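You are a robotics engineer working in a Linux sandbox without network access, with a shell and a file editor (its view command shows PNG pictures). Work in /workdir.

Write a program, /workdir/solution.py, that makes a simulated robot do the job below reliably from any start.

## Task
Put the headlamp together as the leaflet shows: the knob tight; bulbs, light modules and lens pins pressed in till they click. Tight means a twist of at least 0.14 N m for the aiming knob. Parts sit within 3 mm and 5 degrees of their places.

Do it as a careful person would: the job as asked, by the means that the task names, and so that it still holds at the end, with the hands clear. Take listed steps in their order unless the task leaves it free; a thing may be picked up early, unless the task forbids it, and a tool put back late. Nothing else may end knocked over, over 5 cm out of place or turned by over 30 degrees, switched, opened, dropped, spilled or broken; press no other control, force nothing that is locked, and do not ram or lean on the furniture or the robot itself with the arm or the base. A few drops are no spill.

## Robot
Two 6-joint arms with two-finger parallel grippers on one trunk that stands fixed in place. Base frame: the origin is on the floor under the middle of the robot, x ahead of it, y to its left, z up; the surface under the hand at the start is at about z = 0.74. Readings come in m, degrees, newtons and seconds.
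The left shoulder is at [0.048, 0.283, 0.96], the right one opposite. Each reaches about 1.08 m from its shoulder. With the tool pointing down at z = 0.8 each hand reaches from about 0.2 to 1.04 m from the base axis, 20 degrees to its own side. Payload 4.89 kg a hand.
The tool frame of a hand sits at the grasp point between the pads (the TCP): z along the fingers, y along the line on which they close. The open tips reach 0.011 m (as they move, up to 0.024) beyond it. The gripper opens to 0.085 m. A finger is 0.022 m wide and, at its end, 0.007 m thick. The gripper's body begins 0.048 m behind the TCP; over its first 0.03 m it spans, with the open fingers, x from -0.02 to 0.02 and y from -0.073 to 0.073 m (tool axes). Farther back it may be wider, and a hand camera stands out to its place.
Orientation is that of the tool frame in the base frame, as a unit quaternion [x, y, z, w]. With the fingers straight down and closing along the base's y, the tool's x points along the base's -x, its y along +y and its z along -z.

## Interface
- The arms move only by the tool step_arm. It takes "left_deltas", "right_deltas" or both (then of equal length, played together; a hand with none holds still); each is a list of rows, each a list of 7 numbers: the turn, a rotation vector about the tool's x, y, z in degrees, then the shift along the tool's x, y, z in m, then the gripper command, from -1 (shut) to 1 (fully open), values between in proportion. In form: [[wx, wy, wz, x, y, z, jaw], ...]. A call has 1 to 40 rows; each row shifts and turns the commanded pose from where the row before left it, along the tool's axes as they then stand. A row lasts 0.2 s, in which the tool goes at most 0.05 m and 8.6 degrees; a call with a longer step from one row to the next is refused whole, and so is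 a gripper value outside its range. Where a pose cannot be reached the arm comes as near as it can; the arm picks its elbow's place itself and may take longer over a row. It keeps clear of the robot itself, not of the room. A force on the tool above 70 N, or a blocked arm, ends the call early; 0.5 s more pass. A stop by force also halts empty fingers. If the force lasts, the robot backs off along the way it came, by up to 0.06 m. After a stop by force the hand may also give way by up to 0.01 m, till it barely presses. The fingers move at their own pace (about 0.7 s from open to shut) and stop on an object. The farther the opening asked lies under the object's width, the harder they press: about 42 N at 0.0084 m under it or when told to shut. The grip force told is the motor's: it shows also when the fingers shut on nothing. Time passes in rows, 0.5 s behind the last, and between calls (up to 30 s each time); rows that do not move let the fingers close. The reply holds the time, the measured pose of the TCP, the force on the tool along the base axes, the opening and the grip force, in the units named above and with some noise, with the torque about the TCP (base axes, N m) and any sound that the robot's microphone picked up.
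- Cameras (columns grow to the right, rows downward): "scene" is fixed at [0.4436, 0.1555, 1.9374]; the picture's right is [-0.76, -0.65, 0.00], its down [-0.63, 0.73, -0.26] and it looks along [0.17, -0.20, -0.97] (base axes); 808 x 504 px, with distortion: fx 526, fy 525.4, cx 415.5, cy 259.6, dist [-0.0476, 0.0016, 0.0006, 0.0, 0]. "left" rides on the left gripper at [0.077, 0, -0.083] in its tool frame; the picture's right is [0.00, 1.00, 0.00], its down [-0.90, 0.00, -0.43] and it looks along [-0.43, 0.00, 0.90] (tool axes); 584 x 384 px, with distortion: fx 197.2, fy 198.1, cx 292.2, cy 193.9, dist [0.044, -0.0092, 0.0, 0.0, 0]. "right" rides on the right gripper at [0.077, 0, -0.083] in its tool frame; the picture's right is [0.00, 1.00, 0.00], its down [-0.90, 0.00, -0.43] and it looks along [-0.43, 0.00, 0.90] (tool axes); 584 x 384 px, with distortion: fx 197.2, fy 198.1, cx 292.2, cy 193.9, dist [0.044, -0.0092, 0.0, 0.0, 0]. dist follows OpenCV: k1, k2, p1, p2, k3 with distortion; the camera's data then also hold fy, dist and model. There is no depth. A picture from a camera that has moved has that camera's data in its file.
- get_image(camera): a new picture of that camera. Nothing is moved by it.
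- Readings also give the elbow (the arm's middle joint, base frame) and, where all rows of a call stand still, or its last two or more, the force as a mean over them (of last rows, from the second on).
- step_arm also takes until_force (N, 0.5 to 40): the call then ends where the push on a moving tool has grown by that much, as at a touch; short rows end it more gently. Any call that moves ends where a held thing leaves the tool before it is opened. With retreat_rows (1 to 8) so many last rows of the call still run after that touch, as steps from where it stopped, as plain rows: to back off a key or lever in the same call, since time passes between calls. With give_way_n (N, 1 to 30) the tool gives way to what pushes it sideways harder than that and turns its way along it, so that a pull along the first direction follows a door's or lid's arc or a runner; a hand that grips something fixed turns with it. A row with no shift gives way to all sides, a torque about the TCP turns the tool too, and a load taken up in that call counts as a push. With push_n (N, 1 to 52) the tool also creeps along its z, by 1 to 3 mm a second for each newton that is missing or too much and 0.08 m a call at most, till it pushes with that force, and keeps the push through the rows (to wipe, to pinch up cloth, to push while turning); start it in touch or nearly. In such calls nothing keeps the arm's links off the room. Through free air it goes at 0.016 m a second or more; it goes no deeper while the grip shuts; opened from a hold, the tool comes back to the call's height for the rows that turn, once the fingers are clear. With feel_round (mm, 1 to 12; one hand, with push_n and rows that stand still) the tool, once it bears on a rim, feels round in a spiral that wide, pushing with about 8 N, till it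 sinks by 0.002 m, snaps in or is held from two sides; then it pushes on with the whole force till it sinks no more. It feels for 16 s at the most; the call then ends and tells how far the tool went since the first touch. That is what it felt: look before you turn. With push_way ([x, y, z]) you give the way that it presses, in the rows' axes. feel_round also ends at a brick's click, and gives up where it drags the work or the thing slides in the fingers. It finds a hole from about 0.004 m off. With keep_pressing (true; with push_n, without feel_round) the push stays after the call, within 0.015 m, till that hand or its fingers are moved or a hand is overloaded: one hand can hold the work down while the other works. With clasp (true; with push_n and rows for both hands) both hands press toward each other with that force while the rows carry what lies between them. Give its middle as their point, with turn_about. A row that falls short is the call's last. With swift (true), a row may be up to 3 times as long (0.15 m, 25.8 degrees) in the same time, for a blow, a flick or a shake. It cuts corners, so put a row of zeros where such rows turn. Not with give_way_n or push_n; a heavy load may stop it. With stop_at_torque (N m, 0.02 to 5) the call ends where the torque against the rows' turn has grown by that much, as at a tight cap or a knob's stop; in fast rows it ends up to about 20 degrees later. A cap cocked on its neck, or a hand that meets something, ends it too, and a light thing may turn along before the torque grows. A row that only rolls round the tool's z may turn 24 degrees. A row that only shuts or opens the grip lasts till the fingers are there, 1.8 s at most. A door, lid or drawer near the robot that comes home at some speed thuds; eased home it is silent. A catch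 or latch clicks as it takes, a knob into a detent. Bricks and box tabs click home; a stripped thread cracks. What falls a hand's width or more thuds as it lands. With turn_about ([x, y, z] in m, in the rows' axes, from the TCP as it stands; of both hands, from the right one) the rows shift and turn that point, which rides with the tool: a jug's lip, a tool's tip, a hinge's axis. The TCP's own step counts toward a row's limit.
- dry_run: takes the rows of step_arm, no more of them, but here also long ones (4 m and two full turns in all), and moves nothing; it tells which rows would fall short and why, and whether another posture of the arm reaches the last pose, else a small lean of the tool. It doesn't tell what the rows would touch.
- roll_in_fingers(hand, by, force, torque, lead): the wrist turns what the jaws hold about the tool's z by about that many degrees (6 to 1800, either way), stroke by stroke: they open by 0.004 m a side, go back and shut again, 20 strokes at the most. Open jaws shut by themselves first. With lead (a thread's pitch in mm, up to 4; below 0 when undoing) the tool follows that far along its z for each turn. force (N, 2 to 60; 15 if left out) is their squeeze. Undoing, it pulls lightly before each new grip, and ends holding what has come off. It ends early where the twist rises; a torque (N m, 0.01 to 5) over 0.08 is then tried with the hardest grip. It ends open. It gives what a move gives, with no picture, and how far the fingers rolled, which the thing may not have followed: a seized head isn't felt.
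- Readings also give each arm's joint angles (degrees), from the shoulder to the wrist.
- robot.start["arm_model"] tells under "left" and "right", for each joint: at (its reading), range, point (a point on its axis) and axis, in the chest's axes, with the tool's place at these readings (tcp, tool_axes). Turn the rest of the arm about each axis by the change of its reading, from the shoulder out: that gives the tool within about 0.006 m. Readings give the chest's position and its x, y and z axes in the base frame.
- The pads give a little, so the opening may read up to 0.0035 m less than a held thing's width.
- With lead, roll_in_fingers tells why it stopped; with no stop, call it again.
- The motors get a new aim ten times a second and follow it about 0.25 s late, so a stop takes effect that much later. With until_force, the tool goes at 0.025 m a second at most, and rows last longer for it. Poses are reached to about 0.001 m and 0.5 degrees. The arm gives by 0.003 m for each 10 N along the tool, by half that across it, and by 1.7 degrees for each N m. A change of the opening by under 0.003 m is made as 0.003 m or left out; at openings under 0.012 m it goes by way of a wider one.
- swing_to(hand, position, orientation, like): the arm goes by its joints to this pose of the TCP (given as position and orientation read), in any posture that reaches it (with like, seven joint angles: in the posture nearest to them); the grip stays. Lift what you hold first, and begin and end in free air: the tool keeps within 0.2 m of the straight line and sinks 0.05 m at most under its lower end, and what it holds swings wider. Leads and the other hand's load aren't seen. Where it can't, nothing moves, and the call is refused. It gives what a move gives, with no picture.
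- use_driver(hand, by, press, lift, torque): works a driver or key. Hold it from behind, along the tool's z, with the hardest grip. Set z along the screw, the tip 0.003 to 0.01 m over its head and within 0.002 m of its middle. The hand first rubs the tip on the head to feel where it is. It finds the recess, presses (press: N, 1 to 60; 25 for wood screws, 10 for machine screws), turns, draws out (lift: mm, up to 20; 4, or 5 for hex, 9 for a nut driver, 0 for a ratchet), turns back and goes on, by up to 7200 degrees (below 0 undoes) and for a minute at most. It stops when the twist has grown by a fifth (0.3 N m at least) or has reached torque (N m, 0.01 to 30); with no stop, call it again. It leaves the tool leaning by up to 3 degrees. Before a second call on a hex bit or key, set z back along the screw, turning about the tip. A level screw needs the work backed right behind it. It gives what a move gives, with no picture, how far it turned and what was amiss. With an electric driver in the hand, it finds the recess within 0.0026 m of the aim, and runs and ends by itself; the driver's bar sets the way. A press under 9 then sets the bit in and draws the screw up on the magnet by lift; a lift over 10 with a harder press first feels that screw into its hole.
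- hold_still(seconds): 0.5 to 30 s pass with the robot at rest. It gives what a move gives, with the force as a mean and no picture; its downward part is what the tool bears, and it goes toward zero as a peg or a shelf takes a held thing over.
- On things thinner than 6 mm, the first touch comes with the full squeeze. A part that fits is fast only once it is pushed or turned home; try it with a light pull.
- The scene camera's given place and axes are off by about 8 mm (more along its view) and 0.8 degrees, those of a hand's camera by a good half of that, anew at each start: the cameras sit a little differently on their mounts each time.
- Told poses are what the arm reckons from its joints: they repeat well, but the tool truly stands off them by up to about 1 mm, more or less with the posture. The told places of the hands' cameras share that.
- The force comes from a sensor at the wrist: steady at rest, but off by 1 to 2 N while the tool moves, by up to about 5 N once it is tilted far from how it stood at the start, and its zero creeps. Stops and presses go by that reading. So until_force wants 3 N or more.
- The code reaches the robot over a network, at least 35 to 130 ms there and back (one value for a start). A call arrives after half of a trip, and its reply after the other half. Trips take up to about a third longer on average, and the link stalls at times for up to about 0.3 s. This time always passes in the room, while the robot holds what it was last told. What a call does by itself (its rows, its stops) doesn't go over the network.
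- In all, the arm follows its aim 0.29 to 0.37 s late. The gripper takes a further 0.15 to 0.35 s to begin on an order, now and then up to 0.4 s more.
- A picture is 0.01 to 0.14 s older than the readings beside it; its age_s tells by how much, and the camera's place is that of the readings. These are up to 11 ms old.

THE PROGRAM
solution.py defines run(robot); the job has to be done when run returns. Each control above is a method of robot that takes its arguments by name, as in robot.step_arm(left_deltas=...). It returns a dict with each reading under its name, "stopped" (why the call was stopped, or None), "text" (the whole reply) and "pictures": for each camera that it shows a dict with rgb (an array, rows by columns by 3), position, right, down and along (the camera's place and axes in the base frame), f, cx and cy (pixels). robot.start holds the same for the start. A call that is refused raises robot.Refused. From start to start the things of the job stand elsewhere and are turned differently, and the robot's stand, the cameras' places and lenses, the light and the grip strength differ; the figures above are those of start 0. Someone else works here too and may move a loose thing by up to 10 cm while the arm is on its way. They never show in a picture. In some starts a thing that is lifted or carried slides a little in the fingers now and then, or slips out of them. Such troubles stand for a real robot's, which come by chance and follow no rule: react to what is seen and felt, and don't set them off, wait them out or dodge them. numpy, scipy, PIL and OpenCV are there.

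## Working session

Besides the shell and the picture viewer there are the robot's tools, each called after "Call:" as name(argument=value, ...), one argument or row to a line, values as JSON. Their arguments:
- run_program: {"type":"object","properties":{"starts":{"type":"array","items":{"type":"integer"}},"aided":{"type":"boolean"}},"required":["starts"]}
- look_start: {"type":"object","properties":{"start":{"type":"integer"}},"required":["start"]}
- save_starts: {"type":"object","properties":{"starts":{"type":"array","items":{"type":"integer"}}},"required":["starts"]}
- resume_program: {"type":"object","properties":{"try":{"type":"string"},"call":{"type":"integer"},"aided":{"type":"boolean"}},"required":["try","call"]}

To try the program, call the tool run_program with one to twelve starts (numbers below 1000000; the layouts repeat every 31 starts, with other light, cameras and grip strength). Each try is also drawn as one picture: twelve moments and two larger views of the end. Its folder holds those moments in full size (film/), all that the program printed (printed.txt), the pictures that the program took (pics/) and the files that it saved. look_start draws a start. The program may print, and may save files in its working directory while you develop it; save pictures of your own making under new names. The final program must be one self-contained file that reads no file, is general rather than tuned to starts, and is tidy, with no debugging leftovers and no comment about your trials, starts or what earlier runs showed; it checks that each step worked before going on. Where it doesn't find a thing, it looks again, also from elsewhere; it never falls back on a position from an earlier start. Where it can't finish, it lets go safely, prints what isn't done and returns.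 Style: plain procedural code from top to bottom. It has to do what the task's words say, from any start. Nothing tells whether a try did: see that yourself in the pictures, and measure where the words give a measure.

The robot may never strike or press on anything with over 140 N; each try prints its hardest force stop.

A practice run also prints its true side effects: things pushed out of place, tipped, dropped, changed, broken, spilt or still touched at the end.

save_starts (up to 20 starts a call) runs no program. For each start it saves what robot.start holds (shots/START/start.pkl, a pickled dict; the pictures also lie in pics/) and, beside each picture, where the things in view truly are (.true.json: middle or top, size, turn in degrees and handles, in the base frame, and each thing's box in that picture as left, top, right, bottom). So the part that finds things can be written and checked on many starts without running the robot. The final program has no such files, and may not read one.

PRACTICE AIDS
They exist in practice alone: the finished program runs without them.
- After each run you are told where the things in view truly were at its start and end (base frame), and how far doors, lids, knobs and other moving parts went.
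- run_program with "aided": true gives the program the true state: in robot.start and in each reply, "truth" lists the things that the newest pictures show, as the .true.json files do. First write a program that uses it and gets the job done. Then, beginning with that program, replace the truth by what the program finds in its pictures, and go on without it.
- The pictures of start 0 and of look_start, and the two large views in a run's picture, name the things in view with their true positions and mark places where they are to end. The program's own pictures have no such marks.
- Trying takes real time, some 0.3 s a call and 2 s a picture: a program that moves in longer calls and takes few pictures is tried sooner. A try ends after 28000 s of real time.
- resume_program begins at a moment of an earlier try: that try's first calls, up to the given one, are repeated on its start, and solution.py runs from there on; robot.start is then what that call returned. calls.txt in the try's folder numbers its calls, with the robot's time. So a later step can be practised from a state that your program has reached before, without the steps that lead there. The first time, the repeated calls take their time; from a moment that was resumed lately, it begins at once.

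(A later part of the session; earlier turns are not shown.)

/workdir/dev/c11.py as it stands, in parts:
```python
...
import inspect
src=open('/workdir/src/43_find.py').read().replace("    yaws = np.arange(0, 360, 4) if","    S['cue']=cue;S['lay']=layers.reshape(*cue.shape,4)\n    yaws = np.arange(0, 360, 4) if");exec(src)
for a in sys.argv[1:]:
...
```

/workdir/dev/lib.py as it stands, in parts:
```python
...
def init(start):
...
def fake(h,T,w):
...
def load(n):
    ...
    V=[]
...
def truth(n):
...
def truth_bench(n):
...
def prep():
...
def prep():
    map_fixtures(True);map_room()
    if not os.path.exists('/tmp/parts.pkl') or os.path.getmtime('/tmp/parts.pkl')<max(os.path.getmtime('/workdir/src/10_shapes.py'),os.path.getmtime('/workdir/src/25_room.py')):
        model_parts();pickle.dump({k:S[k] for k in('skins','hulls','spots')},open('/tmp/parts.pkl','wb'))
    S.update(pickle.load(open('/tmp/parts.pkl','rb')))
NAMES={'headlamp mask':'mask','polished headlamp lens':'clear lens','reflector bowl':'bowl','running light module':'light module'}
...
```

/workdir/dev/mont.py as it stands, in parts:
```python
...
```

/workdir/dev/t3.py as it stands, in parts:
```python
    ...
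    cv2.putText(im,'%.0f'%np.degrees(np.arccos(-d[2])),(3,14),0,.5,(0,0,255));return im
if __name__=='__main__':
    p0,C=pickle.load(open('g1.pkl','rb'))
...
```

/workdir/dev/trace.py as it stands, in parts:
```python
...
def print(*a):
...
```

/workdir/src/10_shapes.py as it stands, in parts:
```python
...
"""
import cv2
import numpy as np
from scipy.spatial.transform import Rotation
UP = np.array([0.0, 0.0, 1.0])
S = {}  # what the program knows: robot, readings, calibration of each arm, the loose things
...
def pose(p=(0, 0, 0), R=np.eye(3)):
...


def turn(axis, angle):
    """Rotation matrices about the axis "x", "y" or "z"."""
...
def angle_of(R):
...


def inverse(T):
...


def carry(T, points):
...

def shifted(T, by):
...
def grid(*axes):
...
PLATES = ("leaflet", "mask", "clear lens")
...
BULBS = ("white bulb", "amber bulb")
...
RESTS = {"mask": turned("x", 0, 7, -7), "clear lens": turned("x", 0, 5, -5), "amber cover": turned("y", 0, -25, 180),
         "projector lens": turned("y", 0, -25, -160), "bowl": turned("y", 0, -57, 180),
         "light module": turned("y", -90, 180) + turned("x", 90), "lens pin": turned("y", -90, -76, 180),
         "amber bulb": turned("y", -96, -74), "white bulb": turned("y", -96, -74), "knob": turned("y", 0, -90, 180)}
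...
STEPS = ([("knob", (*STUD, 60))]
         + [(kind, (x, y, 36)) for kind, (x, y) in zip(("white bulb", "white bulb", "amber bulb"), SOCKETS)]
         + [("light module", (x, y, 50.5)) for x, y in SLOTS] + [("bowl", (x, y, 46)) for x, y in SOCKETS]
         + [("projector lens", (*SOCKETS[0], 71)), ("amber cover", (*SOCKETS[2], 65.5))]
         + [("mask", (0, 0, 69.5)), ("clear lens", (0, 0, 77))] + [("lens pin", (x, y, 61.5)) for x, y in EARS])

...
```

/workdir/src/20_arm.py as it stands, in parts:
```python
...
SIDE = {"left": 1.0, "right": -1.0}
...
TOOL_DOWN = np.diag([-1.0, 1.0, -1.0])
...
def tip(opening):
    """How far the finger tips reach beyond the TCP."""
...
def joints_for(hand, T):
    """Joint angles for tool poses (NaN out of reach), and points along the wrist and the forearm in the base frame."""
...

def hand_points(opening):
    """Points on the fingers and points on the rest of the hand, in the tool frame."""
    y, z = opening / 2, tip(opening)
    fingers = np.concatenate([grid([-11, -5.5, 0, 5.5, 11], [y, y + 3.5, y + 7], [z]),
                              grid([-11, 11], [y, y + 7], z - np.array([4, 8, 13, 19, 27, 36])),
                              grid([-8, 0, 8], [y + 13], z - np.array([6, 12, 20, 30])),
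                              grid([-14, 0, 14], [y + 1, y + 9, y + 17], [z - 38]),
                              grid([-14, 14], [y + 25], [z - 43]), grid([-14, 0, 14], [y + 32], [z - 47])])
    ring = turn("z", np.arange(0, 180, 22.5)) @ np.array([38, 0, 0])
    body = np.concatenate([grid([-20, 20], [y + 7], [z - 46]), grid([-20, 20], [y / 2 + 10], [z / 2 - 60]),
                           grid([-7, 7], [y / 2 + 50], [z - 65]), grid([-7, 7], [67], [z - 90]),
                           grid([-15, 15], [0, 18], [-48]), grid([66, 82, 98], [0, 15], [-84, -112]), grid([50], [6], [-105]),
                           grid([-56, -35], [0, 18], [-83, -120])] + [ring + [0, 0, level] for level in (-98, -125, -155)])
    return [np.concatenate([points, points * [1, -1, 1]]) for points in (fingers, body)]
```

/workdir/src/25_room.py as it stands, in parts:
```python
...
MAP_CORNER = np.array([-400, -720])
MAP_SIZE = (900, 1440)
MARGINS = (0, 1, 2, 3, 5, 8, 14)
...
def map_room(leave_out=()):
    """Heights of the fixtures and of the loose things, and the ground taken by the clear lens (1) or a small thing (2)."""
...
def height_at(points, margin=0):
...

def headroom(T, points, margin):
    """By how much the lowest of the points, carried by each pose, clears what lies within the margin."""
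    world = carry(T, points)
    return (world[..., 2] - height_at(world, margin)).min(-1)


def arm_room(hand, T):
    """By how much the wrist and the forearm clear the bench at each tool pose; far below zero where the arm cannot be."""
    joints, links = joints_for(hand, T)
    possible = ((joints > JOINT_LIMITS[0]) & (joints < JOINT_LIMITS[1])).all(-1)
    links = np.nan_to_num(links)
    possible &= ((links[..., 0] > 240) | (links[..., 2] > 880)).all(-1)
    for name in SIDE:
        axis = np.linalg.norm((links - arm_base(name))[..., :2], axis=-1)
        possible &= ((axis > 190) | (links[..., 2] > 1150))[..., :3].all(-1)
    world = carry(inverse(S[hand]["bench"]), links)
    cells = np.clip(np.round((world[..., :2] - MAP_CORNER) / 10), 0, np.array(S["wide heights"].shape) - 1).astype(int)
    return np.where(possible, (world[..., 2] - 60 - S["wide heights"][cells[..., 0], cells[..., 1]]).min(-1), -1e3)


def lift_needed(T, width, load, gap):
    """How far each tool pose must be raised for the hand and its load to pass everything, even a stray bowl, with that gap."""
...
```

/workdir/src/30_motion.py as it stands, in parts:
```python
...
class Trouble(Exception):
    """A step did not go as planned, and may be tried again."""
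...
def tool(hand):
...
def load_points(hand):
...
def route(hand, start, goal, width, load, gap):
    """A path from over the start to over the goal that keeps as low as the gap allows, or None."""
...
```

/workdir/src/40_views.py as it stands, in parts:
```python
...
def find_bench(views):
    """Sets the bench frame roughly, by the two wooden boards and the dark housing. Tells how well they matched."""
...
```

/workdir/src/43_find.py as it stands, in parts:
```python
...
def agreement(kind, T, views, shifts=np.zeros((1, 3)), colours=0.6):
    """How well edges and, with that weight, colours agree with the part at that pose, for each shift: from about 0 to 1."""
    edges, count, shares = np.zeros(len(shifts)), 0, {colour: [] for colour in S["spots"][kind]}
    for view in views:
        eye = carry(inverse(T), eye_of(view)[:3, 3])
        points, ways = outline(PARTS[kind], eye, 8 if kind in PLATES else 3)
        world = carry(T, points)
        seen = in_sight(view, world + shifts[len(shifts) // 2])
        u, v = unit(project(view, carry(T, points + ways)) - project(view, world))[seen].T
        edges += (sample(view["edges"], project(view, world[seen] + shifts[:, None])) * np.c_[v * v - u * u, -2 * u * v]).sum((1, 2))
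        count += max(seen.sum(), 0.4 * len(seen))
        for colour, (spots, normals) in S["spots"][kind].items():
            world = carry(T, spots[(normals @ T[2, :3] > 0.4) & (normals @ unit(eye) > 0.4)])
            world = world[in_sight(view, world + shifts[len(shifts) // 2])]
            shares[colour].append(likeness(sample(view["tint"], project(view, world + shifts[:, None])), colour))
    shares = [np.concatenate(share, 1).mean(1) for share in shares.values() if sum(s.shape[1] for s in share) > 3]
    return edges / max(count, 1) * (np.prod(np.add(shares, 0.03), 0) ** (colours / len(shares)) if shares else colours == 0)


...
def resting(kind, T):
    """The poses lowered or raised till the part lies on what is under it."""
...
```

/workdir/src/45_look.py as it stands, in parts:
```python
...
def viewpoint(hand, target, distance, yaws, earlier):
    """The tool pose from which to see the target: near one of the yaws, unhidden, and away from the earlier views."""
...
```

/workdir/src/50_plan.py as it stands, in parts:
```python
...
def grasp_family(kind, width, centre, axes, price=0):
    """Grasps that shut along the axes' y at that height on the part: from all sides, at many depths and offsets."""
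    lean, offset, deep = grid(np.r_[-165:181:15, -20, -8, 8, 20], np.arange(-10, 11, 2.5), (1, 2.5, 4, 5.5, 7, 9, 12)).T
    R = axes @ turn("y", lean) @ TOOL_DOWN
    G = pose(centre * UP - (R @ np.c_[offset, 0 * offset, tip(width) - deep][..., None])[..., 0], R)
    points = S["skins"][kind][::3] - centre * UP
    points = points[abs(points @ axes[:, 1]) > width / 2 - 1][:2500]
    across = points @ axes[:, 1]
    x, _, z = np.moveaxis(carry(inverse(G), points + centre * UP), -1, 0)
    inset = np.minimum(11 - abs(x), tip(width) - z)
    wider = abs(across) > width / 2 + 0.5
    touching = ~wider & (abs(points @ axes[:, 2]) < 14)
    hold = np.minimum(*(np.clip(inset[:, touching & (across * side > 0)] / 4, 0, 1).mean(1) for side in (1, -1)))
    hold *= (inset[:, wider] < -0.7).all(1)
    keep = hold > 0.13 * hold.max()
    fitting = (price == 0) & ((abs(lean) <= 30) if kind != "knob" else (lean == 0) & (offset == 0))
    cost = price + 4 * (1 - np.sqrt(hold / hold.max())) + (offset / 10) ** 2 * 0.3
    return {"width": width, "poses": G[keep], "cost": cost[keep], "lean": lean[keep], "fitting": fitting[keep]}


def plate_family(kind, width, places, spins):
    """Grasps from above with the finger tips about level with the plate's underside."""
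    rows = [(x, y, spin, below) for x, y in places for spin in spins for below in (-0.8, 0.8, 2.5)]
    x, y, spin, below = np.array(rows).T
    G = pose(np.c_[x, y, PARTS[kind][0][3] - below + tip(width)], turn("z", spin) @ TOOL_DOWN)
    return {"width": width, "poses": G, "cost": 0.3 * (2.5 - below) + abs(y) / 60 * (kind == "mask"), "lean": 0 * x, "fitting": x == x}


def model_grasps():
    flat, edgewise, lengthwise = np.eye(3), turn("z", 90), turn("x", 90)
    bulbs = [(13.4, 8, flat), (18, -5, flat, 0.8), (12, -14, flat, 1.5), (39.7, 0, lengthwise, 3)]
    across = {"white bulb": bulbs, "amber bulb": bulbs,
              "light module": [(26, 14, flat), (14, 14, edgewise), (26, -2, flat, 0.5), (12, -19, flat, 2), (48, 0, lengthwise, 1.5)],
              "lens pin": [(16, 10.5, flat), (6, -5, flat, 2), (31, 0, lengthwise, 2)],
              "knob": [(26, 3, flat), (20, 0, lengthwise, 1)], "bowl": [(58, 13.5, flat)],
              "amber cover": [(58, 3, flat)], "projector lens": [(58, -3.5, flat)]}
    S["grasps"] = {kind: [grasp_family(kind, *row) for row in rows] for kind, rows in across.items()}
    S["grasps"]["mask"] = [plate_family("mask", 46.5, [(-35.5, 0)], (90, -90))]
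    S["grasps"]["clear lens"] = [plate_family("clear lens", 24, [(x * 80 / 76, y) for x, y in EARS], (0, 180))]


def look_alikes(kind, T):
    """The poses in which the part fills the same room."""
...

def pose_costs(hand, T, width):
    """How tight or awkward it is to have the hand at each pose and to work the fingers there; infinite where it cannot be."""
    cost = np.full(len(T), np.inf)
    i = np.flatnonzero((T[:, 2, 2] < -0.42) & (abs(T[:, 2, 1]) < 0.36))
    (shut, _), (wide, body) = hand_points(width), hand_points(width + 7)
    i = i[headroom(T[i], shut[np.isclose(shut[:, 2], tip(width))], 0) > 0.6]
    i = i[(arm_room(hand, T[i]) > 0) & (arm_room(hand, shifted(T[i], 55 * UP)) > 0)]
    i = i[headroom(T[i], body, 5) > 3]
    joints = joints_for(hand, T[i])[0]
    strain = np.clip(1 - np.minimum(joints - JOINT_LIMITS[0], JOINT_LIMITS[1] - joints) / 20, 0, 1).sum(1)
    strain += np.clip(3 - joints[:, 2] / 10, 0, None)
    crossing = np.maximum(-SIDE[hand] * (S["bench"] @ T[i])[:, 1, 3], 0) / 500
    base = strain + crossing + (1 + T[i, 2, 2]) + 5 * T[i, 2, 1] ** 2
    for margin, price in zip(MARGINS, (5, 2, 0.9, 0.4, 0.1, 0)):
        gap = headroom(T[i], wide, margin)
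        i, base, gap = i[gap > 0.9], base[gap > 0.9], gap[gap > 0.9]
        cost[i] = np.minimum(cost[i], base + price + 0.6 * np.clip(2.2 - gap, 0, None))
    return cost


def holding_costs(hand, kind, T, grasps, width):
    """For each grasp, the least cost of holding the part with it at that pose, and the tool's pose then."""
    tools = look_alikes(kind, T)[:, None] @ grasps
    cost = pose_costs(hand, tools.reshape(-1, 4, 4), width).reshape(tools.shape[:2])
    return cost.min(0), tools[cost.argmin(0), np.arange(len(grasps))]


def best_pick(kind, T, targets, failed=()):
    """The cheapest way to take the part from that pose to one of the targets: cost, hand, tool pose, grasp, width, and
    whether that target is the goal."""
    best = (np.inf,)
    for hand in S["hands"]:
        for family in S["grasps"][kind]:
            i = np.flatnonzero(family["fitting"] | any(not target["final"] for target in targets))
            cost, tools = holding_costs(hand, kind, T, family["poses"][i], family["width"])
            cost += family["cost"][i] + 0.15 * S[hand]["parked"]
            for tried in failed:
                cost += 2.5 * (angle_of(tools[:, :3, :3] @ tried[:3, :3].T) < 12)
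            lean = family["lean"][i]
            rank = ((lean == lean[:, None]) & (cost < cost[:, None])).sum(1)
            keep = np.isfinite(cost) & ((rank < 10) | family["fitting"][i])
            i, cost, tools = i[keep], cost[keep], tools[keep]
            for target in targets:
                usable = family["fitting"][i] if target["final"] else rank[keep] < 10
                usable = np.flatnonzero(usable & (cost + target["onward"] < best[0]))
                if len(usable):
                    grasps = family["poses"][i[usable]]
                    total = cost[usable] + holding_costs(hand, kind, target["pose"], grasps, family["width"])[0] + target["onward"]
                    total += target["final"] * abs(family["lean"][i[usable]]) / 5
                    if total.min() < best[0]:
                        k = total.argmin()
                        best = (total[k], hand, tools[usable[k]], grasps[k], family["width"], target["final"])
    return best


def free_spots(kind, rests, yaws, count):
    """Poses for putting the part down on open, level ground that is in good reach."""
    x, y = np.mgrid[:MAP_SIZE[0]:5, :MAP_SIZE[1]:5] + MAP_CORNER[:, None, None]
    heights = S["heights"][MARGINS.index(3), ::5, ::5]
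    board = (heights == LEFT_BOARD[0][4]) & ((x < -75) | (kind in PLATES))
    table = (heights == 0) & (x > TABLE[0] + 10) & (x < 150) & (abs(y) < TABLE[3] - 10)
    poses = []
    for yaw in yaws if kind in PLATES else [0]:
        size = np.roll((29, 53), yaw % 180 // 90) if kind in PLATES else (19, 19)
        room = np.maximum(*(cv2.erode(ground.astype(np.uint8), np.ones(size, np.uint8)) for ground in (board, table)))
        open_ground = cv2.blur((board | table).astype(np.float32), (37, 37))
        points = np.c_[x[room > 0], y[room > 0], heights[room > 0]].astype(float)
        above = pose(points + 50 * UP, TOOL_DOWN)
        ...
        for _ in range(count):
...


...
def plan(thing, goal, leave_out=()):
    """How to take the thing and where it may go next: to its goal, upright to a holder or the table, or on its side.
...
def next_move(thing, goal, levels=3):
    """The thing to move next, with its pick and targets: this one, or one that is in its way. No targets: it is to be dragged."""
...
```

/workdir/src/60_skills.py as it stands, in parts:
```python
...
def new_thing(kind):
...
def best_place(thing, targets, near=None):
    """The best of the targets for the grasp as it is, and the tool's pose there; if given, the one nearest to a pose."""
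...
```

```bash
cd /workdir; cat dev/p1.py; sed -n 60,80p dev/lib.py; python3 - <<'E'
exec(open('/workdir/dev/lib.py').read())
for n in (5,9): 
    t=truth(n);print(len(t))
    for v in list(t.values())[:20]: print({k:v[k] for k in v if k not in('box','handles')})
    break
print([len(truth(n)) for n in range(31)])
E
```

```text
exec(open('/workdir/dev/lib.py').read())
for n in map(int,sys.argv[1:]):
    V0,V=loadc(n);prep();t=time.time();model_grasps();S['mistakes']=[];S['hands']=['right'] if n in(9,19) else list(SIDE)
    if 0: print({k:[len(f['poses']) for f in v] for k,v in S['grasps'].items()},time.time()-t)
    S['things']=[new_thing(t['kind'])|t|{'fresh':True,'done':t['kind']=='leaflet'} for t in pickle.load(open(f'/tmp/things{n}.pkl','rb'))]
    for t in S['things']:
        if t['pose'] is not None: t['last']=t['pose'][:3,3]
    for kind,goal in STEPS:
        c=[t for t in S['things'] if t['kind']==kind and not t['done']];th=c[0]
        if th['pose'] is not None:
          for it in range(5):
            t0=time.time()
            try:
                o,best,targets=next_move(th,pose(goal))
                if targets is None:
                    print(n,kind,'DRAG',o['kind'],o['last'].round(),best[0],best[2].round(),'%.1fs'%(time.time()-t0));o.update(pose=shifted(o['pose'],best[2]),last=o['last']+best[2],drags=o['drags']+1);continue
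                o.update(hand=best[1],grasp=best[3],width=best[4]);o['to fit']=best[5];fake(best[1],S[best[1]]['bench']@best[2],best[4])
                aim,T=best_place(o,targets)
            except Trouble as e: print(n,kind,'TROUBLE',e,th['pose'][:3,3].round(),th['pose'][:3,2].round(2));th['hand']=None;break
            G=best[3]
            (best[0]>13 or (best[5] and best[3][2,2]>-.99) or o is not th) and print(n,kind,'' if o is th else 'BLOCK '+o['kind'],o['pose'][:3,3].round(),'t%d'%np.degrees(np.arccos(o['pose'][2,2])),'cost %.1f'%best[0],best[1],'w%d'%best[4],'g',G[:3,3].round(1),'lean %d'%np.degrees(np.arccos(-G[2,2])),'pick tilt %d'%np.degrees(np.arccos(-best[2][2,2])),'->','FINAL' if aim['final'] else aim['pose'][:3,3].round(),'%.1fs'%(time.time()-t0))
            o.update(hand=None,pose=aim['pose'],last=aim['pose'][:3,3])
            if aim['final']: break
        th.update(pose=pose(goal),last=np.array(goal,float),done=True)
    S.update(pickle.load(open('/tmp/parts.pkl','rb')))
NAMES={'headlamp mask':'mask','polished headlamp lens':'clear lens','reflector bowl':'bowl','running light module':'light module'}
def vs_truth(kind,T,tr):
    c=[t for t in tr if NAMES.get(t[0],t[0])==kind]
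    if not c: return ''
    t=min(c,key=lambda t:np.linalg.norm(t[1]-T[:3,3]));d=T[:3,3]-t[1]
    return 'err %s tilt %d/%d'%(d.round(1),np.degrees(np.arccos(T[2,2])),t[3]) if np.linalg.norm(d)<25 else '--'
16
{'name': 'reflector bowl', 'centre': [0.552, 0.509, 0.758], 'size': [0.058, 0.058, 0.036], 'yaw': 137.0, 'tilt': 0, 'foot_top_z': [0.74, 0.776]}
{'name': 'reflector bowl', 'centre': [0.821, 0.336, 0.758], 'size': [0.058, 0.058, 0.036], 'yaw': -69.0, 'tilt': 0, 'foot_top_z': [0.74, 0.776]}
{'name': 'reflector bowl', 'centre': [0.673, 0.529, 0.758], 'size': [0.058, 0.058, 0.036], 'yaw': -82.0, 'tilt': 0, 'foot_top_z': [0.74, 0.776]}
{'name': 'projector lens', 'centre': [0.715, 0.222, 0.763], 'size': [0.058, 0.058, 0.026], 'yaw': -99.0, 'tilt': 4, 'foot_top_z': [0.747, 0.779]}
{'name': 'amber cover', 'centre': [0.474, 0.222, 0.748], 'size': [0.058, 0.058, 0.015], 'yaw': 130.0, 'tilt': 0, 'foot_top_z': [0.74, 0.755]}
{'name': 'headlamp mask', 'centre': [0.53, 0.07, 0.756], 'size': [0.242, 0.118, 0.005], 'yaw': -90.0, 'tilt': 0, 'foot_top_z': [0.754, 0.759]}
{'name': 'polished headlamp lens', 'centre': [0.705, -0.255, 0.77], 'size': [0.252, 0.176, 0.033], 'yaw': -90.0, 'tilt': 0, 'foot_top_z': [0.754, 0.787]}
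{'name': 'white bulb', 'centre': [0.651, 0.224, 0.75], 'size': [0.018, 0.018, 0.04], 'yaw': 44.0, 'tilt': 104, 'foot_top_z': [0.736, 0.765]}
{'name': 'white bulb', 'centre': [0.472, 0.433, 0.748], 'size': [0.018, 0.018, 0.04], 'yaw': -103.0, 'tilt': 96, 'foot_top_z': [0.736, 0.761]}
{'name': 'amber bulb', 'centre': [0.805, 0.047, 0.748], 'size': [0.018, 0.018, 0.04], 'yaw': -108.0, 'tilt': 96, 'foot_top_z': [0.736, 0.761]}
{'name': 'running light module', 'centre': [0.449, -0.305, 0.747], 'size': [0.026, 0.014, 0.048], 'yaw': 174.0, 'tilt': 90, 'foot_top_z': [0.74, 0.754]}
{'name': 'running light module', 'centre': [0.615, 0.068, 0.747], 'size': [0.026, 0.014, 0.048], 'yaw': -144.0, 'tilt': 90, 'foot_top_z': [0.74, 0.754]}
{'name': 'running light module', 'centre': [0.441, -0.228, 0.747], 'size': [0.026, 0.014, 0.048], 'yaw': 133.0, 'tilt': 90, 'foot_top_z': [0.74, 0.754]}
{'name': 'running light module', 'centre': [0.447, -0.147, 0.747], 'size': [0.026, 0.014, 0.048], 'yaw': -97.0, 'tilt': 90, 'foot_top_z': [0.74, 0.754]}
{'name': 'lens pin', 'centre': [0.844, -0.224, 0.748], 'size': [0.016, 0.016, 0.031], 'yaw': -14.0, 'tilt': 90, 'foot_top_z': [0.74, 0.756]}
{'name': 'lens pin', 'centre': [0.582, -0.129, 0.748], 'size': [0.016, 0.016, 0.031], 'yaw': -95.0, 'tilt': 90, 'foot_top_z': [0.74, 0.756]}
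[16, 16, 16, 16, 16, 16, 16, 16, 16, 16, 16, 16, 16, 16, 16, 16, 16, 16, 16, 16, 16, 16, 16, 16, 16, 16, 16, 16, 16, 16, 16]
```

```bash
cd /workdir
python3 - <<'E'
import re
def sub(f,a,b,n=1):
    s=open(f).read();assert s.count(a)>=1,(f,a);open(f,'w').write(s.replace(a,b) if n==0 else s.replace(a,b,n))
sub('src/43_find.py','''    return edges / max(count, 1) * (np.prod(np.add(shares, 0.03), 0) ** (colours / len(shares)) if shares else colours == 0)''',
'''    return edges / max(count, 1) * np.prod(np.add(shares or [0], 0.03), 0) ** (colours / max(len(shares), 1))''')
sub('src/10_shapes.py','''("mask", (0, 0, 69.5)), ("clear lens", (0, 0, 77))] + [("lens pin", (x, y, 61.5))''','''("mask", (0, 0, 68.8)), ("clear lens", (0, 0, 76.8))] + [("lens pin", (x, y, 63))''')
sub('src/50_plan.py','''    """Grasps that shut along the axes' y at that height on the part: from all sides, at many depths and offsets."""
    lean, offset, deep = grid(np.r_[-165:181:15, -20, -8, 8, 20], np.arange(-10, 11, 2.5), (1, 2.5, 4, 5.5, 7, 9, 12)).T
    R = axes @ turn("y", lean) @ TOOL_DOWN
    G = pose(centre * UP - (R @ np.c_[offset, 0 * offset, tip(width) - deep][..., None])[..., 0], R)
    points = S["skins"][kind][::3] - centre * UP
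''','''    """Grasps that shut along the axes' y about that point of the part: from all sides, at many depths and offsets."""
    lean, offset, deep = grid(np.r_[-165:181:15, -20, -8, 8, 20], np.arange(-10, 11, 2.5), (1.5, 2.7, 4, 5.5, 7, 9, 12)).T
    R = axes @ turn("y", lean) @ TOOL_DOWN
    G = pose(centre - (R @ np.c_[offset, 0 * offset, tip(width) - deep][..., None])[..., 0], R)
    points = S["skins"][kind][::3] - centre
''')
sub('src/50_plan.py','carry(inverse(G), points + centre * UP)','carry(inverse(G), points + centre)')
sub('src/50_plan.py','''def plate_family(''','''def corner_family(kind, angle):
    """Grasps over two opposite corners of a flat part, for drawing it out of a narrow place."""
    axes = turn("x", angle)
    across = S["skins"][kind] @ axes[:, 1]
    ends = [S["skins"][kind][abs(across - end) < 0.3].mean(0) for end in (across.min(), across.max())]
    return grasp_family(kind, np.ptp(across), np.mean(ends, 0), axes, 3.5)


def plate_family(''')
sub('src/50_plan.py','''    S["grasps"] = {kind: [grasp_family(kind, *row) for row in rows] for kind, rows in across.items()}
''','''    S["grasps"] = {kind: [grasp_family(kind, width, z * UP, *rest) for width, z, *rest in rows] for kind, rows in across.items()}
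    S["grasps"]["light module"] += [corner_family("light module", angle) for angle in (-65, -45, -30, 30, 45, 65)]
''')
E
cat > dev/p2.py <<'E'
# kinematic planner stress test: p2.py seed...   (layout = seed % 31)
exec(open('/workdir/dev/lib.py').read())
def bench_of(n):
    f='/workdir/dev/bench%d.pkl'%n
    if not os.path.exists(f):
        V=init(pickle.load(open('/workdir/shots/%d/start.pkl'%n,'rb')));find_bench(V);pickle.dump(S['bench'],open(f,'wb'))
    return pickle.load(open(f,'rb'))
def fits(kind,T):
    P=carry(T,S['hulls'][kind]);h=height_at(P);low=P[:,2].min()
    return np.ptp(h)<.6 and h.max()<20 and h.min()>=0 and abs(low-h.max())<1
def layout(seed):
    n=seed%31;rng=np.random.default_rng(seed);B=bench_of(n);G=S.get('grasps')
    init(pickle.load(open('/workdir/shots/%d/start.pkl'%n,'rb')));S['bench']=S['left']['bench']=S['right']['bench']=B
    prep()
    if G: S['grasps']=G
    else: model_grasps()
    S['mistakes']=[];S['hands']=['right'] if n in(9,19) else list(SIDE);S['clicked']=False
    S['things']=[new_thing('leaflet')|{'pose':pose([270,-40,136],turn('y',-60.5)),'done':True}]
    tr=[(NAMES.get(t[0],t[0]),)+t[1:] for t in truth_bench(n)]
    tr.sort(key=lambda t:t[0] not in PLATES)
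    tr+=[(k,None,0,t) for k,t in(('knob',rng.choice([0,90,180])),('lens pin',rng.choice([90,76,90,180])),('lens pin',rng.choice([90,76])))]
    for kind,p,yaw,tilt in tr:
        map_room()
        if kind in PLATES:
            T=pose(p,turn('z',yaw+90));T=resting(kind,T) if tilt<2 else shifted(T,2*UP)
            if kind=='mask' and np.linalg.norm(p[:2]-[-175,0])<15: T=pose([-175,0,16.5])
            if kind=='clear lens' and np.linalg.norm(p[:2]-[0,-325])<15: T=pose([0,-325,30.5])
        else:
            R=min(RESTS[kind],key=lambda R:abs(np.degrees(np.arccos(R[2,2]))-(180-tilt if kind in BULBS and tilt>100 else tilt)))
            for k in range(4000):
                q=p+rng.normal(size=3)*(k/25+seed//31*3) if p is not None else rng.uniform([-260,-480,0],[190,450,1])
                T=resting(kind,pose(q,turn('z',rng.uniform(0,360))@R))
                if fits(kind,T): break
        S['things'].append(new_thing(kind)|{'pose':T,'last':T[:3,3],'fresh':True})
def look_closely(t): t['fresh']=True
def goto(hand,T,w):
    map_room()
    if route(hand,tool(hand),T,w,load_points(hand),14) is None: raise Trouble('NO ROUTE to %s'%T[:3,3])
    fake(hand,S[hand]['bench']@T,w)
def desc(t): return '%s %s t%d y%d'%(t['kind'],t['pose'][:3,3].round(),np.degrees(np.arccos(np.clip(t['pose'][2,2],-1,1))),np.degrees(np.arctan2(t['pose'][1,2],t['pose'][0,2])))
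def sim(seed):
    layout(seed);t00=time.time();moves=0
    for k,(kind,goal) in enumerate(STEPS):
        th=[t for t in S['things'] if t['kind']==kind and not t['done']][0];t0=time.time()
        for it in range(9):
            o=th
            try:
                pickle.dump(({k:S[k] for k in('bench','left','right','hands')},[{k:v for k,v in t.items() if 'stamp' not in k} for t in S['things']],[t is th for t in S['things']].index(True),goal),open('/tmp/state%d.pkl'%os.getpid(),'wb'))
                map_room()
                if min(viewpoint(h,th['last'],230 if kind in PLATES else 165,[0],[])[0] for h in S['hands'])==np.inf: print(seed,'NO VIEW',desc(th))
                o,best,targets=next_move(th,pose(goal));moves+=1
                if targets is None:
                    print(seed,'DRAG',desc(o),best[0],best[2].round());o.update(pose=shifted(o['pose'],best[2]),last=o['last']+best[2],drags=o['drags']+1);continue
                goto(best[1],shifted(best[2],42*UP),best[4]+7)
                o.update(hand=best[1],grasp=best[3],width=best[4]);o['to fit']=best[5]
                aim,T=best_place(o,targets)
                goto(best[1],shifted(T,max(lift_needed(T,best[4],load_points(best[1]),0),20)*UP),best[4])
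            except Trouble as e:
                print(seed,'TROUBLE',e,desc(th));o['hand']=None;os.system('cp /tmp/state%d.pkl /tmp/trouble_%d_%d.pkl'%(os.getpid(),seed,k));break
            G=best[3]
            if best[0]>12.5 or (best[5] and G[2,2]>-.95) or o is not th:
                print(seed,'' if o is th else 'BLOCK',desc(o),'cost %.1f'%best[0],best[1],'w%d'%best[4],'lean %d'%np.degrees(np.arccos(-G[2,2])),'tilt %d'%np.degrees(np.arccos(-best[2][2,2])),'->','FINAL' if aim['final'] else aim['pose'][:3,3].round(),'' if o is th else 'for '+desc(th))
            o.update(hand=None,pose=aim['pose'],last=aim['pose'][:3,3])
            if aim['final']: break
        else: print(seed,'LOOP',desc(th));os.system('cp /tmp/state%d.pkl /tmp/trouble_%d_%d.pkl'%(os.getpid(),seed,k))
        th.update(pose=pose(goal),last=np.array(goal,float),done=True)
    print(seed,'moves',moves,'%.0fs'%(time.time()-t00),flush=True)
def trouble(seed,k):
    layout(seed);s,th,i,goal=pickle.load(open('/tmp/trouble_%d_%d.pkl'%(seed,k),'rb'));S.update(s);S['things']=th;map_room();return th[i],pose(goal)
def showmap(c=None,half=150):
    map_room();h=S['heights'][0];im=cv2.applyColorMap(np.clip(h*2.5+30,0,255).astype(np.uint8),cv2.COLORMAP_TURBO)
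    if c is not None:
        i,j=(np.array(c[:2])-MAP_CORNER).astype(int);im=cv2.resize(im[max(i-half,0):i+half,max(j-half,0):j+half],None,fx=2,fy=2,interpolation=0)
    else: im=cv2.resize(im[80:700,80:-80],None,fx=.75,fy=.75)
    return im[::-1,::-1]
if __name__=='__main__' and sys.argv[0].endswith('p2.py'):
    for seed in map(int,sys.argv[1:]): sim(seed)
E
export OMP_NUM_THREADS=1 OPENBLAS_NUM_THREADS=1; python3 -c "
exec(open('dev/lib.py').read());S['things']=[];prep()"; (timeout 560 python3 dev/p2.py 5 13 22 9 3 18 > /tmp/o1.txt 2>&1 &  timeout 560 python3 dev/p2.py 14 24 25 19 10 30 > /tmp/o2.txt 2>&1; wait); cat /tmp/o1.txt /tmp/o2.txt
```

```text
5  white bulb [-228.  358.    8.] t96 y104 cost 13.7 left w39 lean 90 tilt 11 -> [-170.  355.   26.] 
5 DRAG light module [-85.  -7.   7.] t90 y93 left [-7.  7.  0.]
5 TROUBLE the mask cannot be taken where it lies mask [-175.    0.   16.] t0 y0
5 DRAG lens pin [ 164. -163.   16.] t180 y-50 right [-4.  9.  0.]
5 DRAG lens pin [ 160. -153.   16.] t180 y-50 right [ 0. 10.  0.]
5 DRAG lens pin [ 160. -143.   16.] t180 y-50 right [ 0. 10.  0.]
5 TROUBLE the lens pin cannot be taken where it lies lens pin [ 160. -133.   16.] t180 y-50
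5 moves 36 173s
13  white bulb [-230.  274.    8.] t96 y112 cost 14.5 left w39 lean 90 tilt 6 -> [-170.  275.   26.] 
13 DRAG light module [-94. -32.   7.] t90 y83 left [ 0. 10.  0.]
13 DRAG light module [-94. -22.   7.] t90 y83 left [ 0. 10.  0.]
13 TROUBLE the mask cannot be taken where it lies mask [-175.    0.   16.] t0 y0
13 DRAG lens pin [ -25. -258.   16.] t180 y-80 right [ 0. 10.  0.]
13 DRAG lens pin [ -25. -248.   16.] t180 y-80 right [9. 4. 0.]
13 DRAG lens pin [ -16. -244.   16.] t180 y-80 right [10.  0.  0.]
13 TROUBLE the lens pin cannot be taken where it lies lens pin [  -6. -244.   16.] t180 y-80
13 moves 40 194s
22  white bulb [ -6. 169.   8.] t96 y177 cost 12.7 left w39 lean 90 tilt 6 -> [-170.  345.   26.] 
22 TROUBLE the mask cannot be taken where it lies mask [-168.   43.   19.] t0 y0
22 moves 39 139s
14 DRAG light module [ -89. -116.    7.] t90 y-110 left [-15. -37.   0.]
14 TROUBLE the mask cannot be taken where it lies mask [-175.    0.   16.] t0 y0
14 DRAG lens pin [110. -73.   7.] t76 y-108 right [20.  0.  0.]
14 DRAG lens pin [98. -4. 16.] t180 y-146 right [10.  0.  0.]
14 DRAG lens pin [108.  -4.  16.] t180 y-146 right [10.  0.  0.]
14 DRAG lens pin [118.  -4.  16.] t180 y-146 right [10.  0.  0.]
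14 TROUBLE the lens pin cannot be taken where it lies lens pin [128.  -4.  16.] t180 y-146
14 moves 37 260s
24  white bulb [-20. 144.   8.] t96 y9 cost 12.7 right w39 lean 90 tilt 7 -> [-170.  315.   26.] 
24 TROUBLE the mask cannot be taken where it lies mask [-175.    0.   16.] t0 y0
24 TROUBLE the lens pin cannot be taken where it lies lens pin [-87.  26.   8.] t90 y71
24 moves 33 105s
25 DRAG knob [-260. -388.   13.] t90 y99 right [4. 9. 0.]
25 DRAG knob [-256. -379.   13.] t90 y99 left [ 0. 10.  0.]
25 DRAG knob [-256. -369.   13.] t90 y99 left [ 0. 10.  0.]
25 TROUBLE the knob cannot be taken where it lies knob [-256. -359.   13.] t90 y99
25  white bulb [ 78. 348.   8.] t96 y-103 cost 14.3 left w39 lean 90 tilt 7 -> [-170.  340.   26.] 
25  white bulb [-226.  338.    8.] t96 y94 cost 13.0 left w39 lean 90 tilt 6 -> [-170.  340.   26.] 
25  light module [-110. -333.    7.] t90 y-80 cost 13.3 right w48 lean 90 tilt 14 -> [-170.  330.   25.] 
25  light module [-111. -264.    7.] t90 y66 cost 13.3 left w51 lean 96 tilt 14 -> [-170.  330.   25.] 
25 BLOCK lens pin [-204. -106.   27.] t90 y-165 cost 0.3 left w16 lean 90 tilt 0 -> [-170.  225.   26.] for mask [-175.    0.   16.] t0 y0
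25 TROUBLE the mask cannot be taken where it lies mask [-175.    0.   16.] t0 y0
25 moves 39 111s
```

```bash
cd /workdir; ls /tmp/trouble_*; cat > /tmp/a.py <<'E'
exec(open('/workdir/dev/p2.py').read())
import cProfile,pstats
th,goal=trouble(14,int(glob.glob('/tmp/trouble_14_*')[0].split('_')[-1][:-4])) if 0 else trouble(5,sorted(int(f.split('_')[-1][:-4]) for f in glob.glob('/tmp/trouble_5_*'))[-1])
print(desc(th),{k:[len(f['poses']) for f in v] for k,v in S['grasps'].items()})
pr=cProfile.Profile();pr.enable();best,targets=plan(th,goal);pr.disable()
pstats.Stats(pr).sort_stats('tottime').print_stats(8)
print(best[0],[(t['pose'][:3,3].round(),round(t['onward'],1)) for t in targets])
for f in S['grasps']['lens pin']:
    c,t=holding_costs('right','lens pin',th['pose'],f['poses'],f['width']);print(f['width'],{int(l):round(float((c+f['cost'])[f['lean']==l].min()),1) for l in set(f['lean'][np.isfinite(c)])})
    c,t=holding_costs('right','lens pin',targets[-1]['pose'],f['poses'],f['width']);print(f['width'],{int(l):round(float((c+f['cost'])[f['lean']==l].min()),1) for l in set(f['lean'][np.isfinite(c)])})
for seed in(22,24,25):
  for f in sorted(glob.glob('/tmp/trouble_%d_*'%seed)):
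    th,goal=trouble(seed,int(f.split('_')[-1][:-4]))
    if th['kind']=='mask':
        f=S['grasps']['mask'][0];map_room([th]);print(seed,S['bench'][:3,3],desc(th))
        for h in SIDE:
            for P in(th['pose'],goal): print(h,holding_costs(h,'mask',P,f['poses'],f['width'])[0],joints_for(h,P@f['poses'][[0,3]])[0].round())
E
python3 /tmp/a.py 2>&1 | grep -v "^$" | cut -c1-260
```

```text
/tmp/trouble_13_13.pkl
/tmp/trouble_13_17.pkl
/tmp/trouble_14_13.pkl
/tmp/trouble_14_17.pkl
/tmp/trouble_19_13.pkl
/tmp/trouble_22_13.pkl
/tmp/trouble_24_13.pkl
/tmp/trouble_24_15.pkl
/tmp/trouble_25_0.pkl
/tmp/trouble_25_13.pkl
/tmp/trouble_5_13.pkl
/tmp/trouble_5_17.pkl
lens pin [ 160. -133.   16.] t180 y-50 {'white bulb': [672, 1764, 257, 1764], 'amber bulb': [672, 1764, 257, 1764], 'light module': [1760, 1764, 1760, 201, 1756, 1375, 207, 317, 318, 207, 1365], 'lens pin': [1749, 490, 1737], 'knob': [1748, 1471], 'bowl': [176
         994830 function calls in 15.507 seconds
   Ordered by: internal time
   List reduced from 161 to 8 due to restriction <8>
   ncalls  tottime  percall  cumtime  percall filename:lineno(function)
     2600    4.710    0.002    7.545    0.003 /workdir/src/25_room.py:84(read_map)
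     3222    3.762    0.001    3.772    0.001 /workdir/src/10_shapes.py:47(carry)
    14548    0.949    0.000    0.949    0.000 {method 'reduce' of 'numpy.ufunc' objects}
     2576    0.608    0.000   12.235    0.005 /workdir/src/25_room.py:93(headroom)
      970    0.409    0.000    0.816    0.001 /workdir/src/20_arm.py:20(joints_for)
     3246    0.391    0.000    0.391    0.000 {method 'round' of 'numpy.ndarray' objects}
    16147    0.359    0.000    0.359    0.000 {method 'astype' of 'numpy.ndarray' objects}
inf [(array([-76.,  70.,  63.]), 0), (array([-205., -220.,   19.]), np.float64(3.4)), (array([-205., -266.,   19.]), np.float64(3.4)), (array([-205., -312.,   19.]), np.float64(3.4)), (array([-205., -358.,   19.]), np.float64(3.4)), (array([-170.,  130.,    8.
16 {165: 1.5, 135: 2.3, -120: 2.4, -150: 1.8, 180: 1.0, 150: 1.8, -135: 2.3, -165: 1.5}
16 {-30: 2.0, -60: 1.1, -90: 0.1, 135: 1.7, -120: 1.1, 105: 0.5, 75: 0.5, 45: 1.5, -45: 1.6, -75: 0.5, 150: 1.9, -105: 0.5, 120: 1.1, -135: 1.7, 90: 0.1, 60: 1.1}
6 {165: 2.2, 135: 2.5, -120: 2.6, -150: 2.4, 180: 2.0, 150: 2.4, -135: 2.5, -165: 2.2}
6 {-60: 4.0, -90: 2.1, 135: 4.2, 105: 2.9, 75: 3.0, 45: 4.3, -45: 4.3, -75: 3.0, 150: 5.3, -105: 2.9, -135: 4.2, 90: 2.1, 60: 4.0}
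31 {}
31 {0: 2.5, 135: 2.3, -120: 2.3, 8: 2.5, 15: 2.5, 20: 2.5, 150: 2.4, -105: 2.2, 30: 2.5, 165: 2.5, -90: 2.2, 45: 2.4, 180: 2.5, -75: 2.2, 60: 2.3, -60: 2.2, 75: 2.2, -45: 2.3, -8: 2.5, 90: 2.2, -165: 2.5, -30: 2.4, 105: 2.2, -150: 2.5, -20: 2.5, -15: 2.5, 120:
22 [850.  65. 740.] mask [-168.   43.   19.] t0 y0
left [ 0.  0. inf  0.  0. inf] [[ 16.  39.  95. 134.  90. 107.]
 [ 16.  39.  95. 134.  90. -73.]]
left [inf inf inf inf inf inf] [[ 16.  56.  53. 109.  90. 106.]
 [ 16.  56.  53. 109.  90. -74.]]
right [0.21 0.21  inf 0.21 0.21  inf] [[ 32.  53.  67. 120.  90. -59.]
 [ 32.  53.  67. 120.  90. 121.]]
right [inf inf inf inf inf inf] [[ 24.  69.  27.  96.  90. -66.]
 [ 24.  69.  27.  96.  90. 114.]]
24 [ 655. -335.  740.] mask [-175.    0.   16.] t0 y0
left [0.67 0.67 0.67 0.67 0.67 0.67] [[ 54.  61.  51. 112.  90. 144.]
 [ 54.  61.  51. 112.  90. -36.]]
left [inf inf inf inf inf inf] [[ 45.  nan  nan  nan  90. 135.]
 [ 45.  nan  nan  nan  90. -45.]]
right [0.13 0.14 0.14 0.13 0.14 0.14] [[ -7.  14. 141. 155.  90. -97.]
 [ -7.  14. 141. 155.  90.  83.]]
right [inf inf inf inf inf inf] [[ -5.  24. 111. 135.  90. -95.]
 [ -5.  24. 111. 135.  90.  85.]]
25 [805.  20. 740.] mask [-175.    0.   16.] t0 y0
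left [0. 0. 0. 0. 0. 0.] [[ 25.  39.  94. 134.  90. 115.]
 [ 25.  39.  94. 134.  90. -65.]]
left [inf inf inf inf inf inf] [[ 20.  53.  59. 112.  90. 110.]
 [ 20.  53.  59. 112.  90. -70.]]
right [0.04 0.04 0.04 0.04 0.04 0.04] [[ 28.  42.  89. 131.  90. -62.]
 [ 28.  42.  89. 131.  90. 118.]]
right [inf inf inf inf inf inf] [[ 23.  56.  53. 109.  90. -67.]
 [ 23.  56.  53. 109.  90. 113.]]
```

```bash
cd /workdir; cat > dev/ed.py <<'E'
def sub(f,a,b):
    f='/workdir/'+f;s=open(f).read();assert s.count(a)==1,(f,s.count(a),a);open(f,'w').write(s.replace(a,b))
def between(f,a,b,new):
    f='/workdir/'+f;s=open(f).read();i=s.index(a);j=s.index(b,i+1) if b else len(s);open(f,'w').write(s[:i]+new+s[j:])
E
python3 - <<'E'
exec(open('dev/ed.py').read())
sub('src/10_shapes.py','''("mask", (0, 0, 68.8)), ("clear lens", (0, 0, 76.8))''','''("mask", (0, 0, 69.5)), ("clear lens", (0, 0, 77))''')
between('src/25_room.py','def headroom','def arm_room','''def headroom(T, points, margin):
    """By how much the lowest of the points, carried by each pose, clears what lies within the margin."""
    rows = shifted(T, np.r_[0.5 - MAP_CORNER, 0])[..., :3, :].astype(np.float32)
    x, y, z = (rows[..., i, :] @ np.c_[points, np.ones(len(points))].T.astype(np.float32) for i in range(3))
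    cells = x.astype(np.int32) * MAP_SIZE[1] + y.astype(np.int32)
    return (z - S["heights"][MARGINS.index(margin)].take(cells, mode="clip")).min(-1)


''')
E
cat > /tmp/a.py <<'E'
exec(open('/workdir/dev/p2.py').read())
import cProfile,pstats
th,goal=trouble(5,17)
pr=cProfile.Profile();pr.enable();best,targets=plan(th,goal);pr.disable()
pstats.Stats(pr).sort_stats('tottime').print_stats(6)
print(best[0],[(int(t['pose'][0,3]),round(float(t['onward']),1)) for t in targets])
for f in S['grasps']['lens pin'][:2]:
  for tg in targets[5:13:3]:
    c=holding_costs('right','lens pin',th['pose'],f['poses'],f['width'])[0]+holding_costs('right','lens pin',tg['pose'],f['poses'],f['width'])[0];print(f['width'],{int(l):round(float((c+f['cost'])[f['lean']==l].min()),1) for l in set(f['lean'][np.isfinite(c)])})
E
export OMP_NUM_THREADS=1 OPENBLAS_NUM_THREADS=1; python3 /tmp/a.py 2>&1 | grep -v "^$" | cut -c1-360
```

```text
         1247278 function calls in 4.829 seconds
   Ordered by: internal time
   List reduced from 163 to 6 due to restriction <6>
   ncalls  tottime  percall  cumtime  percall filename:lineno(function)
    14548    0.778    0.000    0.778    0.000 {method 'reduce' of 'numpy.ufunc' objects}
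     2576    0.406    0.000    0.406    0.000 {method 'take' of 'numpy.ndarray' objects}
      970    0.394    0.000    0.787    0.001 /workdir/src/20_arm.py:20(joints_for)
    10304    0.335    0.000    0.477    0.000 /workdir/src/25_room.py:96(<genexpr>)
      322    0.274    0.001    4.216    0.013 /workdir/src/50_plan.py:63(pose_costs)
      646    0.239    0.000    1.518    0.002 /workdir/src/25_room.py:101(arm_room)
inf [(-76, 0.0), (-205, 3.4), (-205, 3.4), (-205, 3.4), (-205, 3.4), (-170, 8.4), (-170, 8.6), (-170, 8.3), (-170, 8.7), (-170, 8.6), (-170, 8.6), (-170, 8.8), (-170, 8.0), (-170, 8.4), (-170, 8.4), (-170, 8.4), (-170, 8.7), (-170, 8.3), (-170, 8.4)]
16 {}
16 {}
16 {}
6 {}
6 {-135: 5.0, 150: 5.5, 135: 5.0}
6 {}
```

```bash
cd /workdir; python3 - <<'E'
exec(open('dev/ed.py').read())
between('src/50_plan.py','def best_pick','def free_spots','''def best_pick(kind, T, targets, failed=()):
    """The cheapest way to take the part from that pose to one of the targets: cost, hand, tool pose, grasp, width, and
    whether that target is the goal."""
    best = (np.inf,)
    for family in S["grasps"][kind]:
        for hand in S["hands"]:
            i = np.flatnonzero(family["fitting"] | any(not target["final"] for target in targets))
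            i = i[family["cost"][i] + min(target["onward"] for target in targets) < best[0]]
            cost, tools = holding_costs(hand, kind, T, family["poses"][i], family["width"])
            cost += family["cost"][i] + 0.15 * S[hand]["parked"]
            for tried in failed:
                cost += 2.5 * (angle_of(tools[:, :3, :3] @ tried[:3, :3].T) < 12)
            for target in targets:
                so_far = cost + target["onward"] + target["final"] * np.where(family["fitting"][i], abs(family["lean"][i]) / 5, np.inf)
                usable = np.flatnonzero(so_far < best[0])
                total = so_far[usable] + holding_costs(hand, kind, target["pose"], family["poses"][i[usable]], family["width"])[0]
                if total.min(initial=np.inf) < best[0]:
                    k = usable[total.argmin()]
                    best = (total.min(), hand, tools[k], family["poses"][i[k]], family["width"], target["final"])
    return best


''')
sub('src/50_plan.py','''                so_far = cost + target["onward"] + target["final"] * np.where(family["fitting"][i], abs(family["lean"][i]) / 5, np.inf)
''','''                so_far = cost + target["onward"]
                if target["final"]:
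                    so_far += np.where(family["fitting"][i], abs(family["lean"][i]) / 5, np.inf)
''')
sub('src/50_plan.py','''            i = i[family["cost"][i] + min(target["onward"] for target in targets) < best[0]]
''','''            i = i[family["cost"][i] < best[0] - min((target["onward"] for target in targets), default=0)]
''')
between('src/50_plan.py','def holding_costs','def best_pick','''def holding_costs(hand, kind, T, grasps, width):
    """For each grasp, the least cost of holding the part with it at that pose, and the tool's pose then."""
    alike = look_alikes(kind, T)
    a, g = np.nonzero(workable(alike[:, 2] @ grasps[:, :, 1].T, alike[:, 2] @ grasps[:, :, 2].T))
    cost = np.full((len(alike), len(grasps)), np.inf)
    if len(a):
        cost[a, g] = pose_costs(hand, alike[a] @ grasps[g], width)
    return cost.min(0), alike[cost.argmin(0)] @ grasps


''')
sub('src/50_plan.py','''def pose_costs(hand, T, width):''','''def workable(y, z):
    """Whether a tool whose y and z axes rise by so much points far enough down and shuts about level."""
    return (z < -0.42) & (abs(y) < 0.36)


def pose_costs(hand, T, width):''')
sub('src/50_plan.py','''np.flatnonzero((T[:, 2, 2] < -0.42) & (abs(T[:, 2, 1]) < 0.36))''','''np.flatnonzero(workable(T[:, 2, 1], T[:, 2, 2]))''')
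sub('src/50_plan.py','''    i = i[(arm_room(hand, T[i]) > 0) & (arm_room(hand, shifted(T[i], 55 * UP)) > 0)]
    i = i[headroom(T[i], body, 5) > 3]
''','''    i = i[headroom(T[i], wide, 0) > 0.9]
    i = i[headroom(T[i], body, 5) > 3]
    if not len(i):
        return cost
    i = i[(arm_room(hand, T[i]) > 0) & (arm_room(hand, shifted(T[i], 55 * UP)) > 0)]
''')
sub('src/50_plan.py','(-0.8, 0.8, 2.5)','(-1.6, -0.8, 0.8, 2.5)')
sub('src/20_arm.py','def hand_points(opening):','@functools.lru_cache(64)\ndef hand_points(opening):')
sub('src/10_shapes.py','import cv2\n','import functools\n\nimport cv2\n')
E
cat > /tmp/a.py <<'E'
exec(open('/workdir/dev/p2.py').read())
th,goal=trouble(5,17);t0=time.time();best,targets=plan(th,goal);print(best[0],best[4],time.time()-t0)
for seed,p,y in((5,(-85,-7,7),93),(13,(-94,-32,7),83),(13,(-94.3,-1,7),70),(5,(-88.5,8.6,7),126)):
    layout(seed);th=min([t for t in S['things'] if t['kind']=='light module'],key=lambda t:np.linalg.norm(t['last']-p));th['pose']=pose(p,turn('z',y+180)@turn('y',-90));th['last']=np.array(p,float)
    t0=time.time();best,targets=plan(th,pose(STEPS[4][1]));print(desc(th),best[0],best[4:],time.time()-t0)
    for f in S['grasps']['light module']:
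        c,t=holding_costs('right','light module',th['pose'],f['poses'],f['width']);print('  ',round(f['width']),{int(l):round(float((c+f['cost'])[f['lean']==l].min()),1) for l in set(f['lean'][np.isfinite(c)])},end='')
    print()
E
export OMP_NUM_THREADS=1 OPENBLAS_NUM_THREADS=1; python3 /tmp/a.py 2>&1 | grep -v "^$" | cut -c1-460
```

```text
12.848643249460016 6 2.0244858264923096
light module [-85.  -7.   7.] t90 y93 inf () 0.697188138961792
   26 {}   14 {}   26 {}   12 {}   48 {}   51 {}   47 {}   41 {}   41 {}   47 {}   51 {}
light module [-94. -32.   7.] t90 y83 inf () 0.5965743064880371
   26 {}   14 {}   26 {}   12 {}   48 {}   51 {}   47 {}   41 {}   41 {}   47 {}   51 {}
light module [-94.  -1.   7.] t90 y70 13.715121254001396 (np.float64(51.31009012918372), False) 0.5659928321838379
   26 {}   14 {}   26 {}   12 {}   48 {}   51 {120: 6.6, 135: 8.4}   47 {}   41 {}   41 {}   47 {}   51 {-120: 5.8}
light module [-88.   9.   7.] t90 y126 14.760659417976294 (np.float64(51.31009012918372), False) 0.48811841011047363
   26 {}   14 {}   26 {}   12 {}   48 {}   51 {-75: 6.9}   47 {}   41 {}   41 {}   47 {}   51 {75: 6.5}
```

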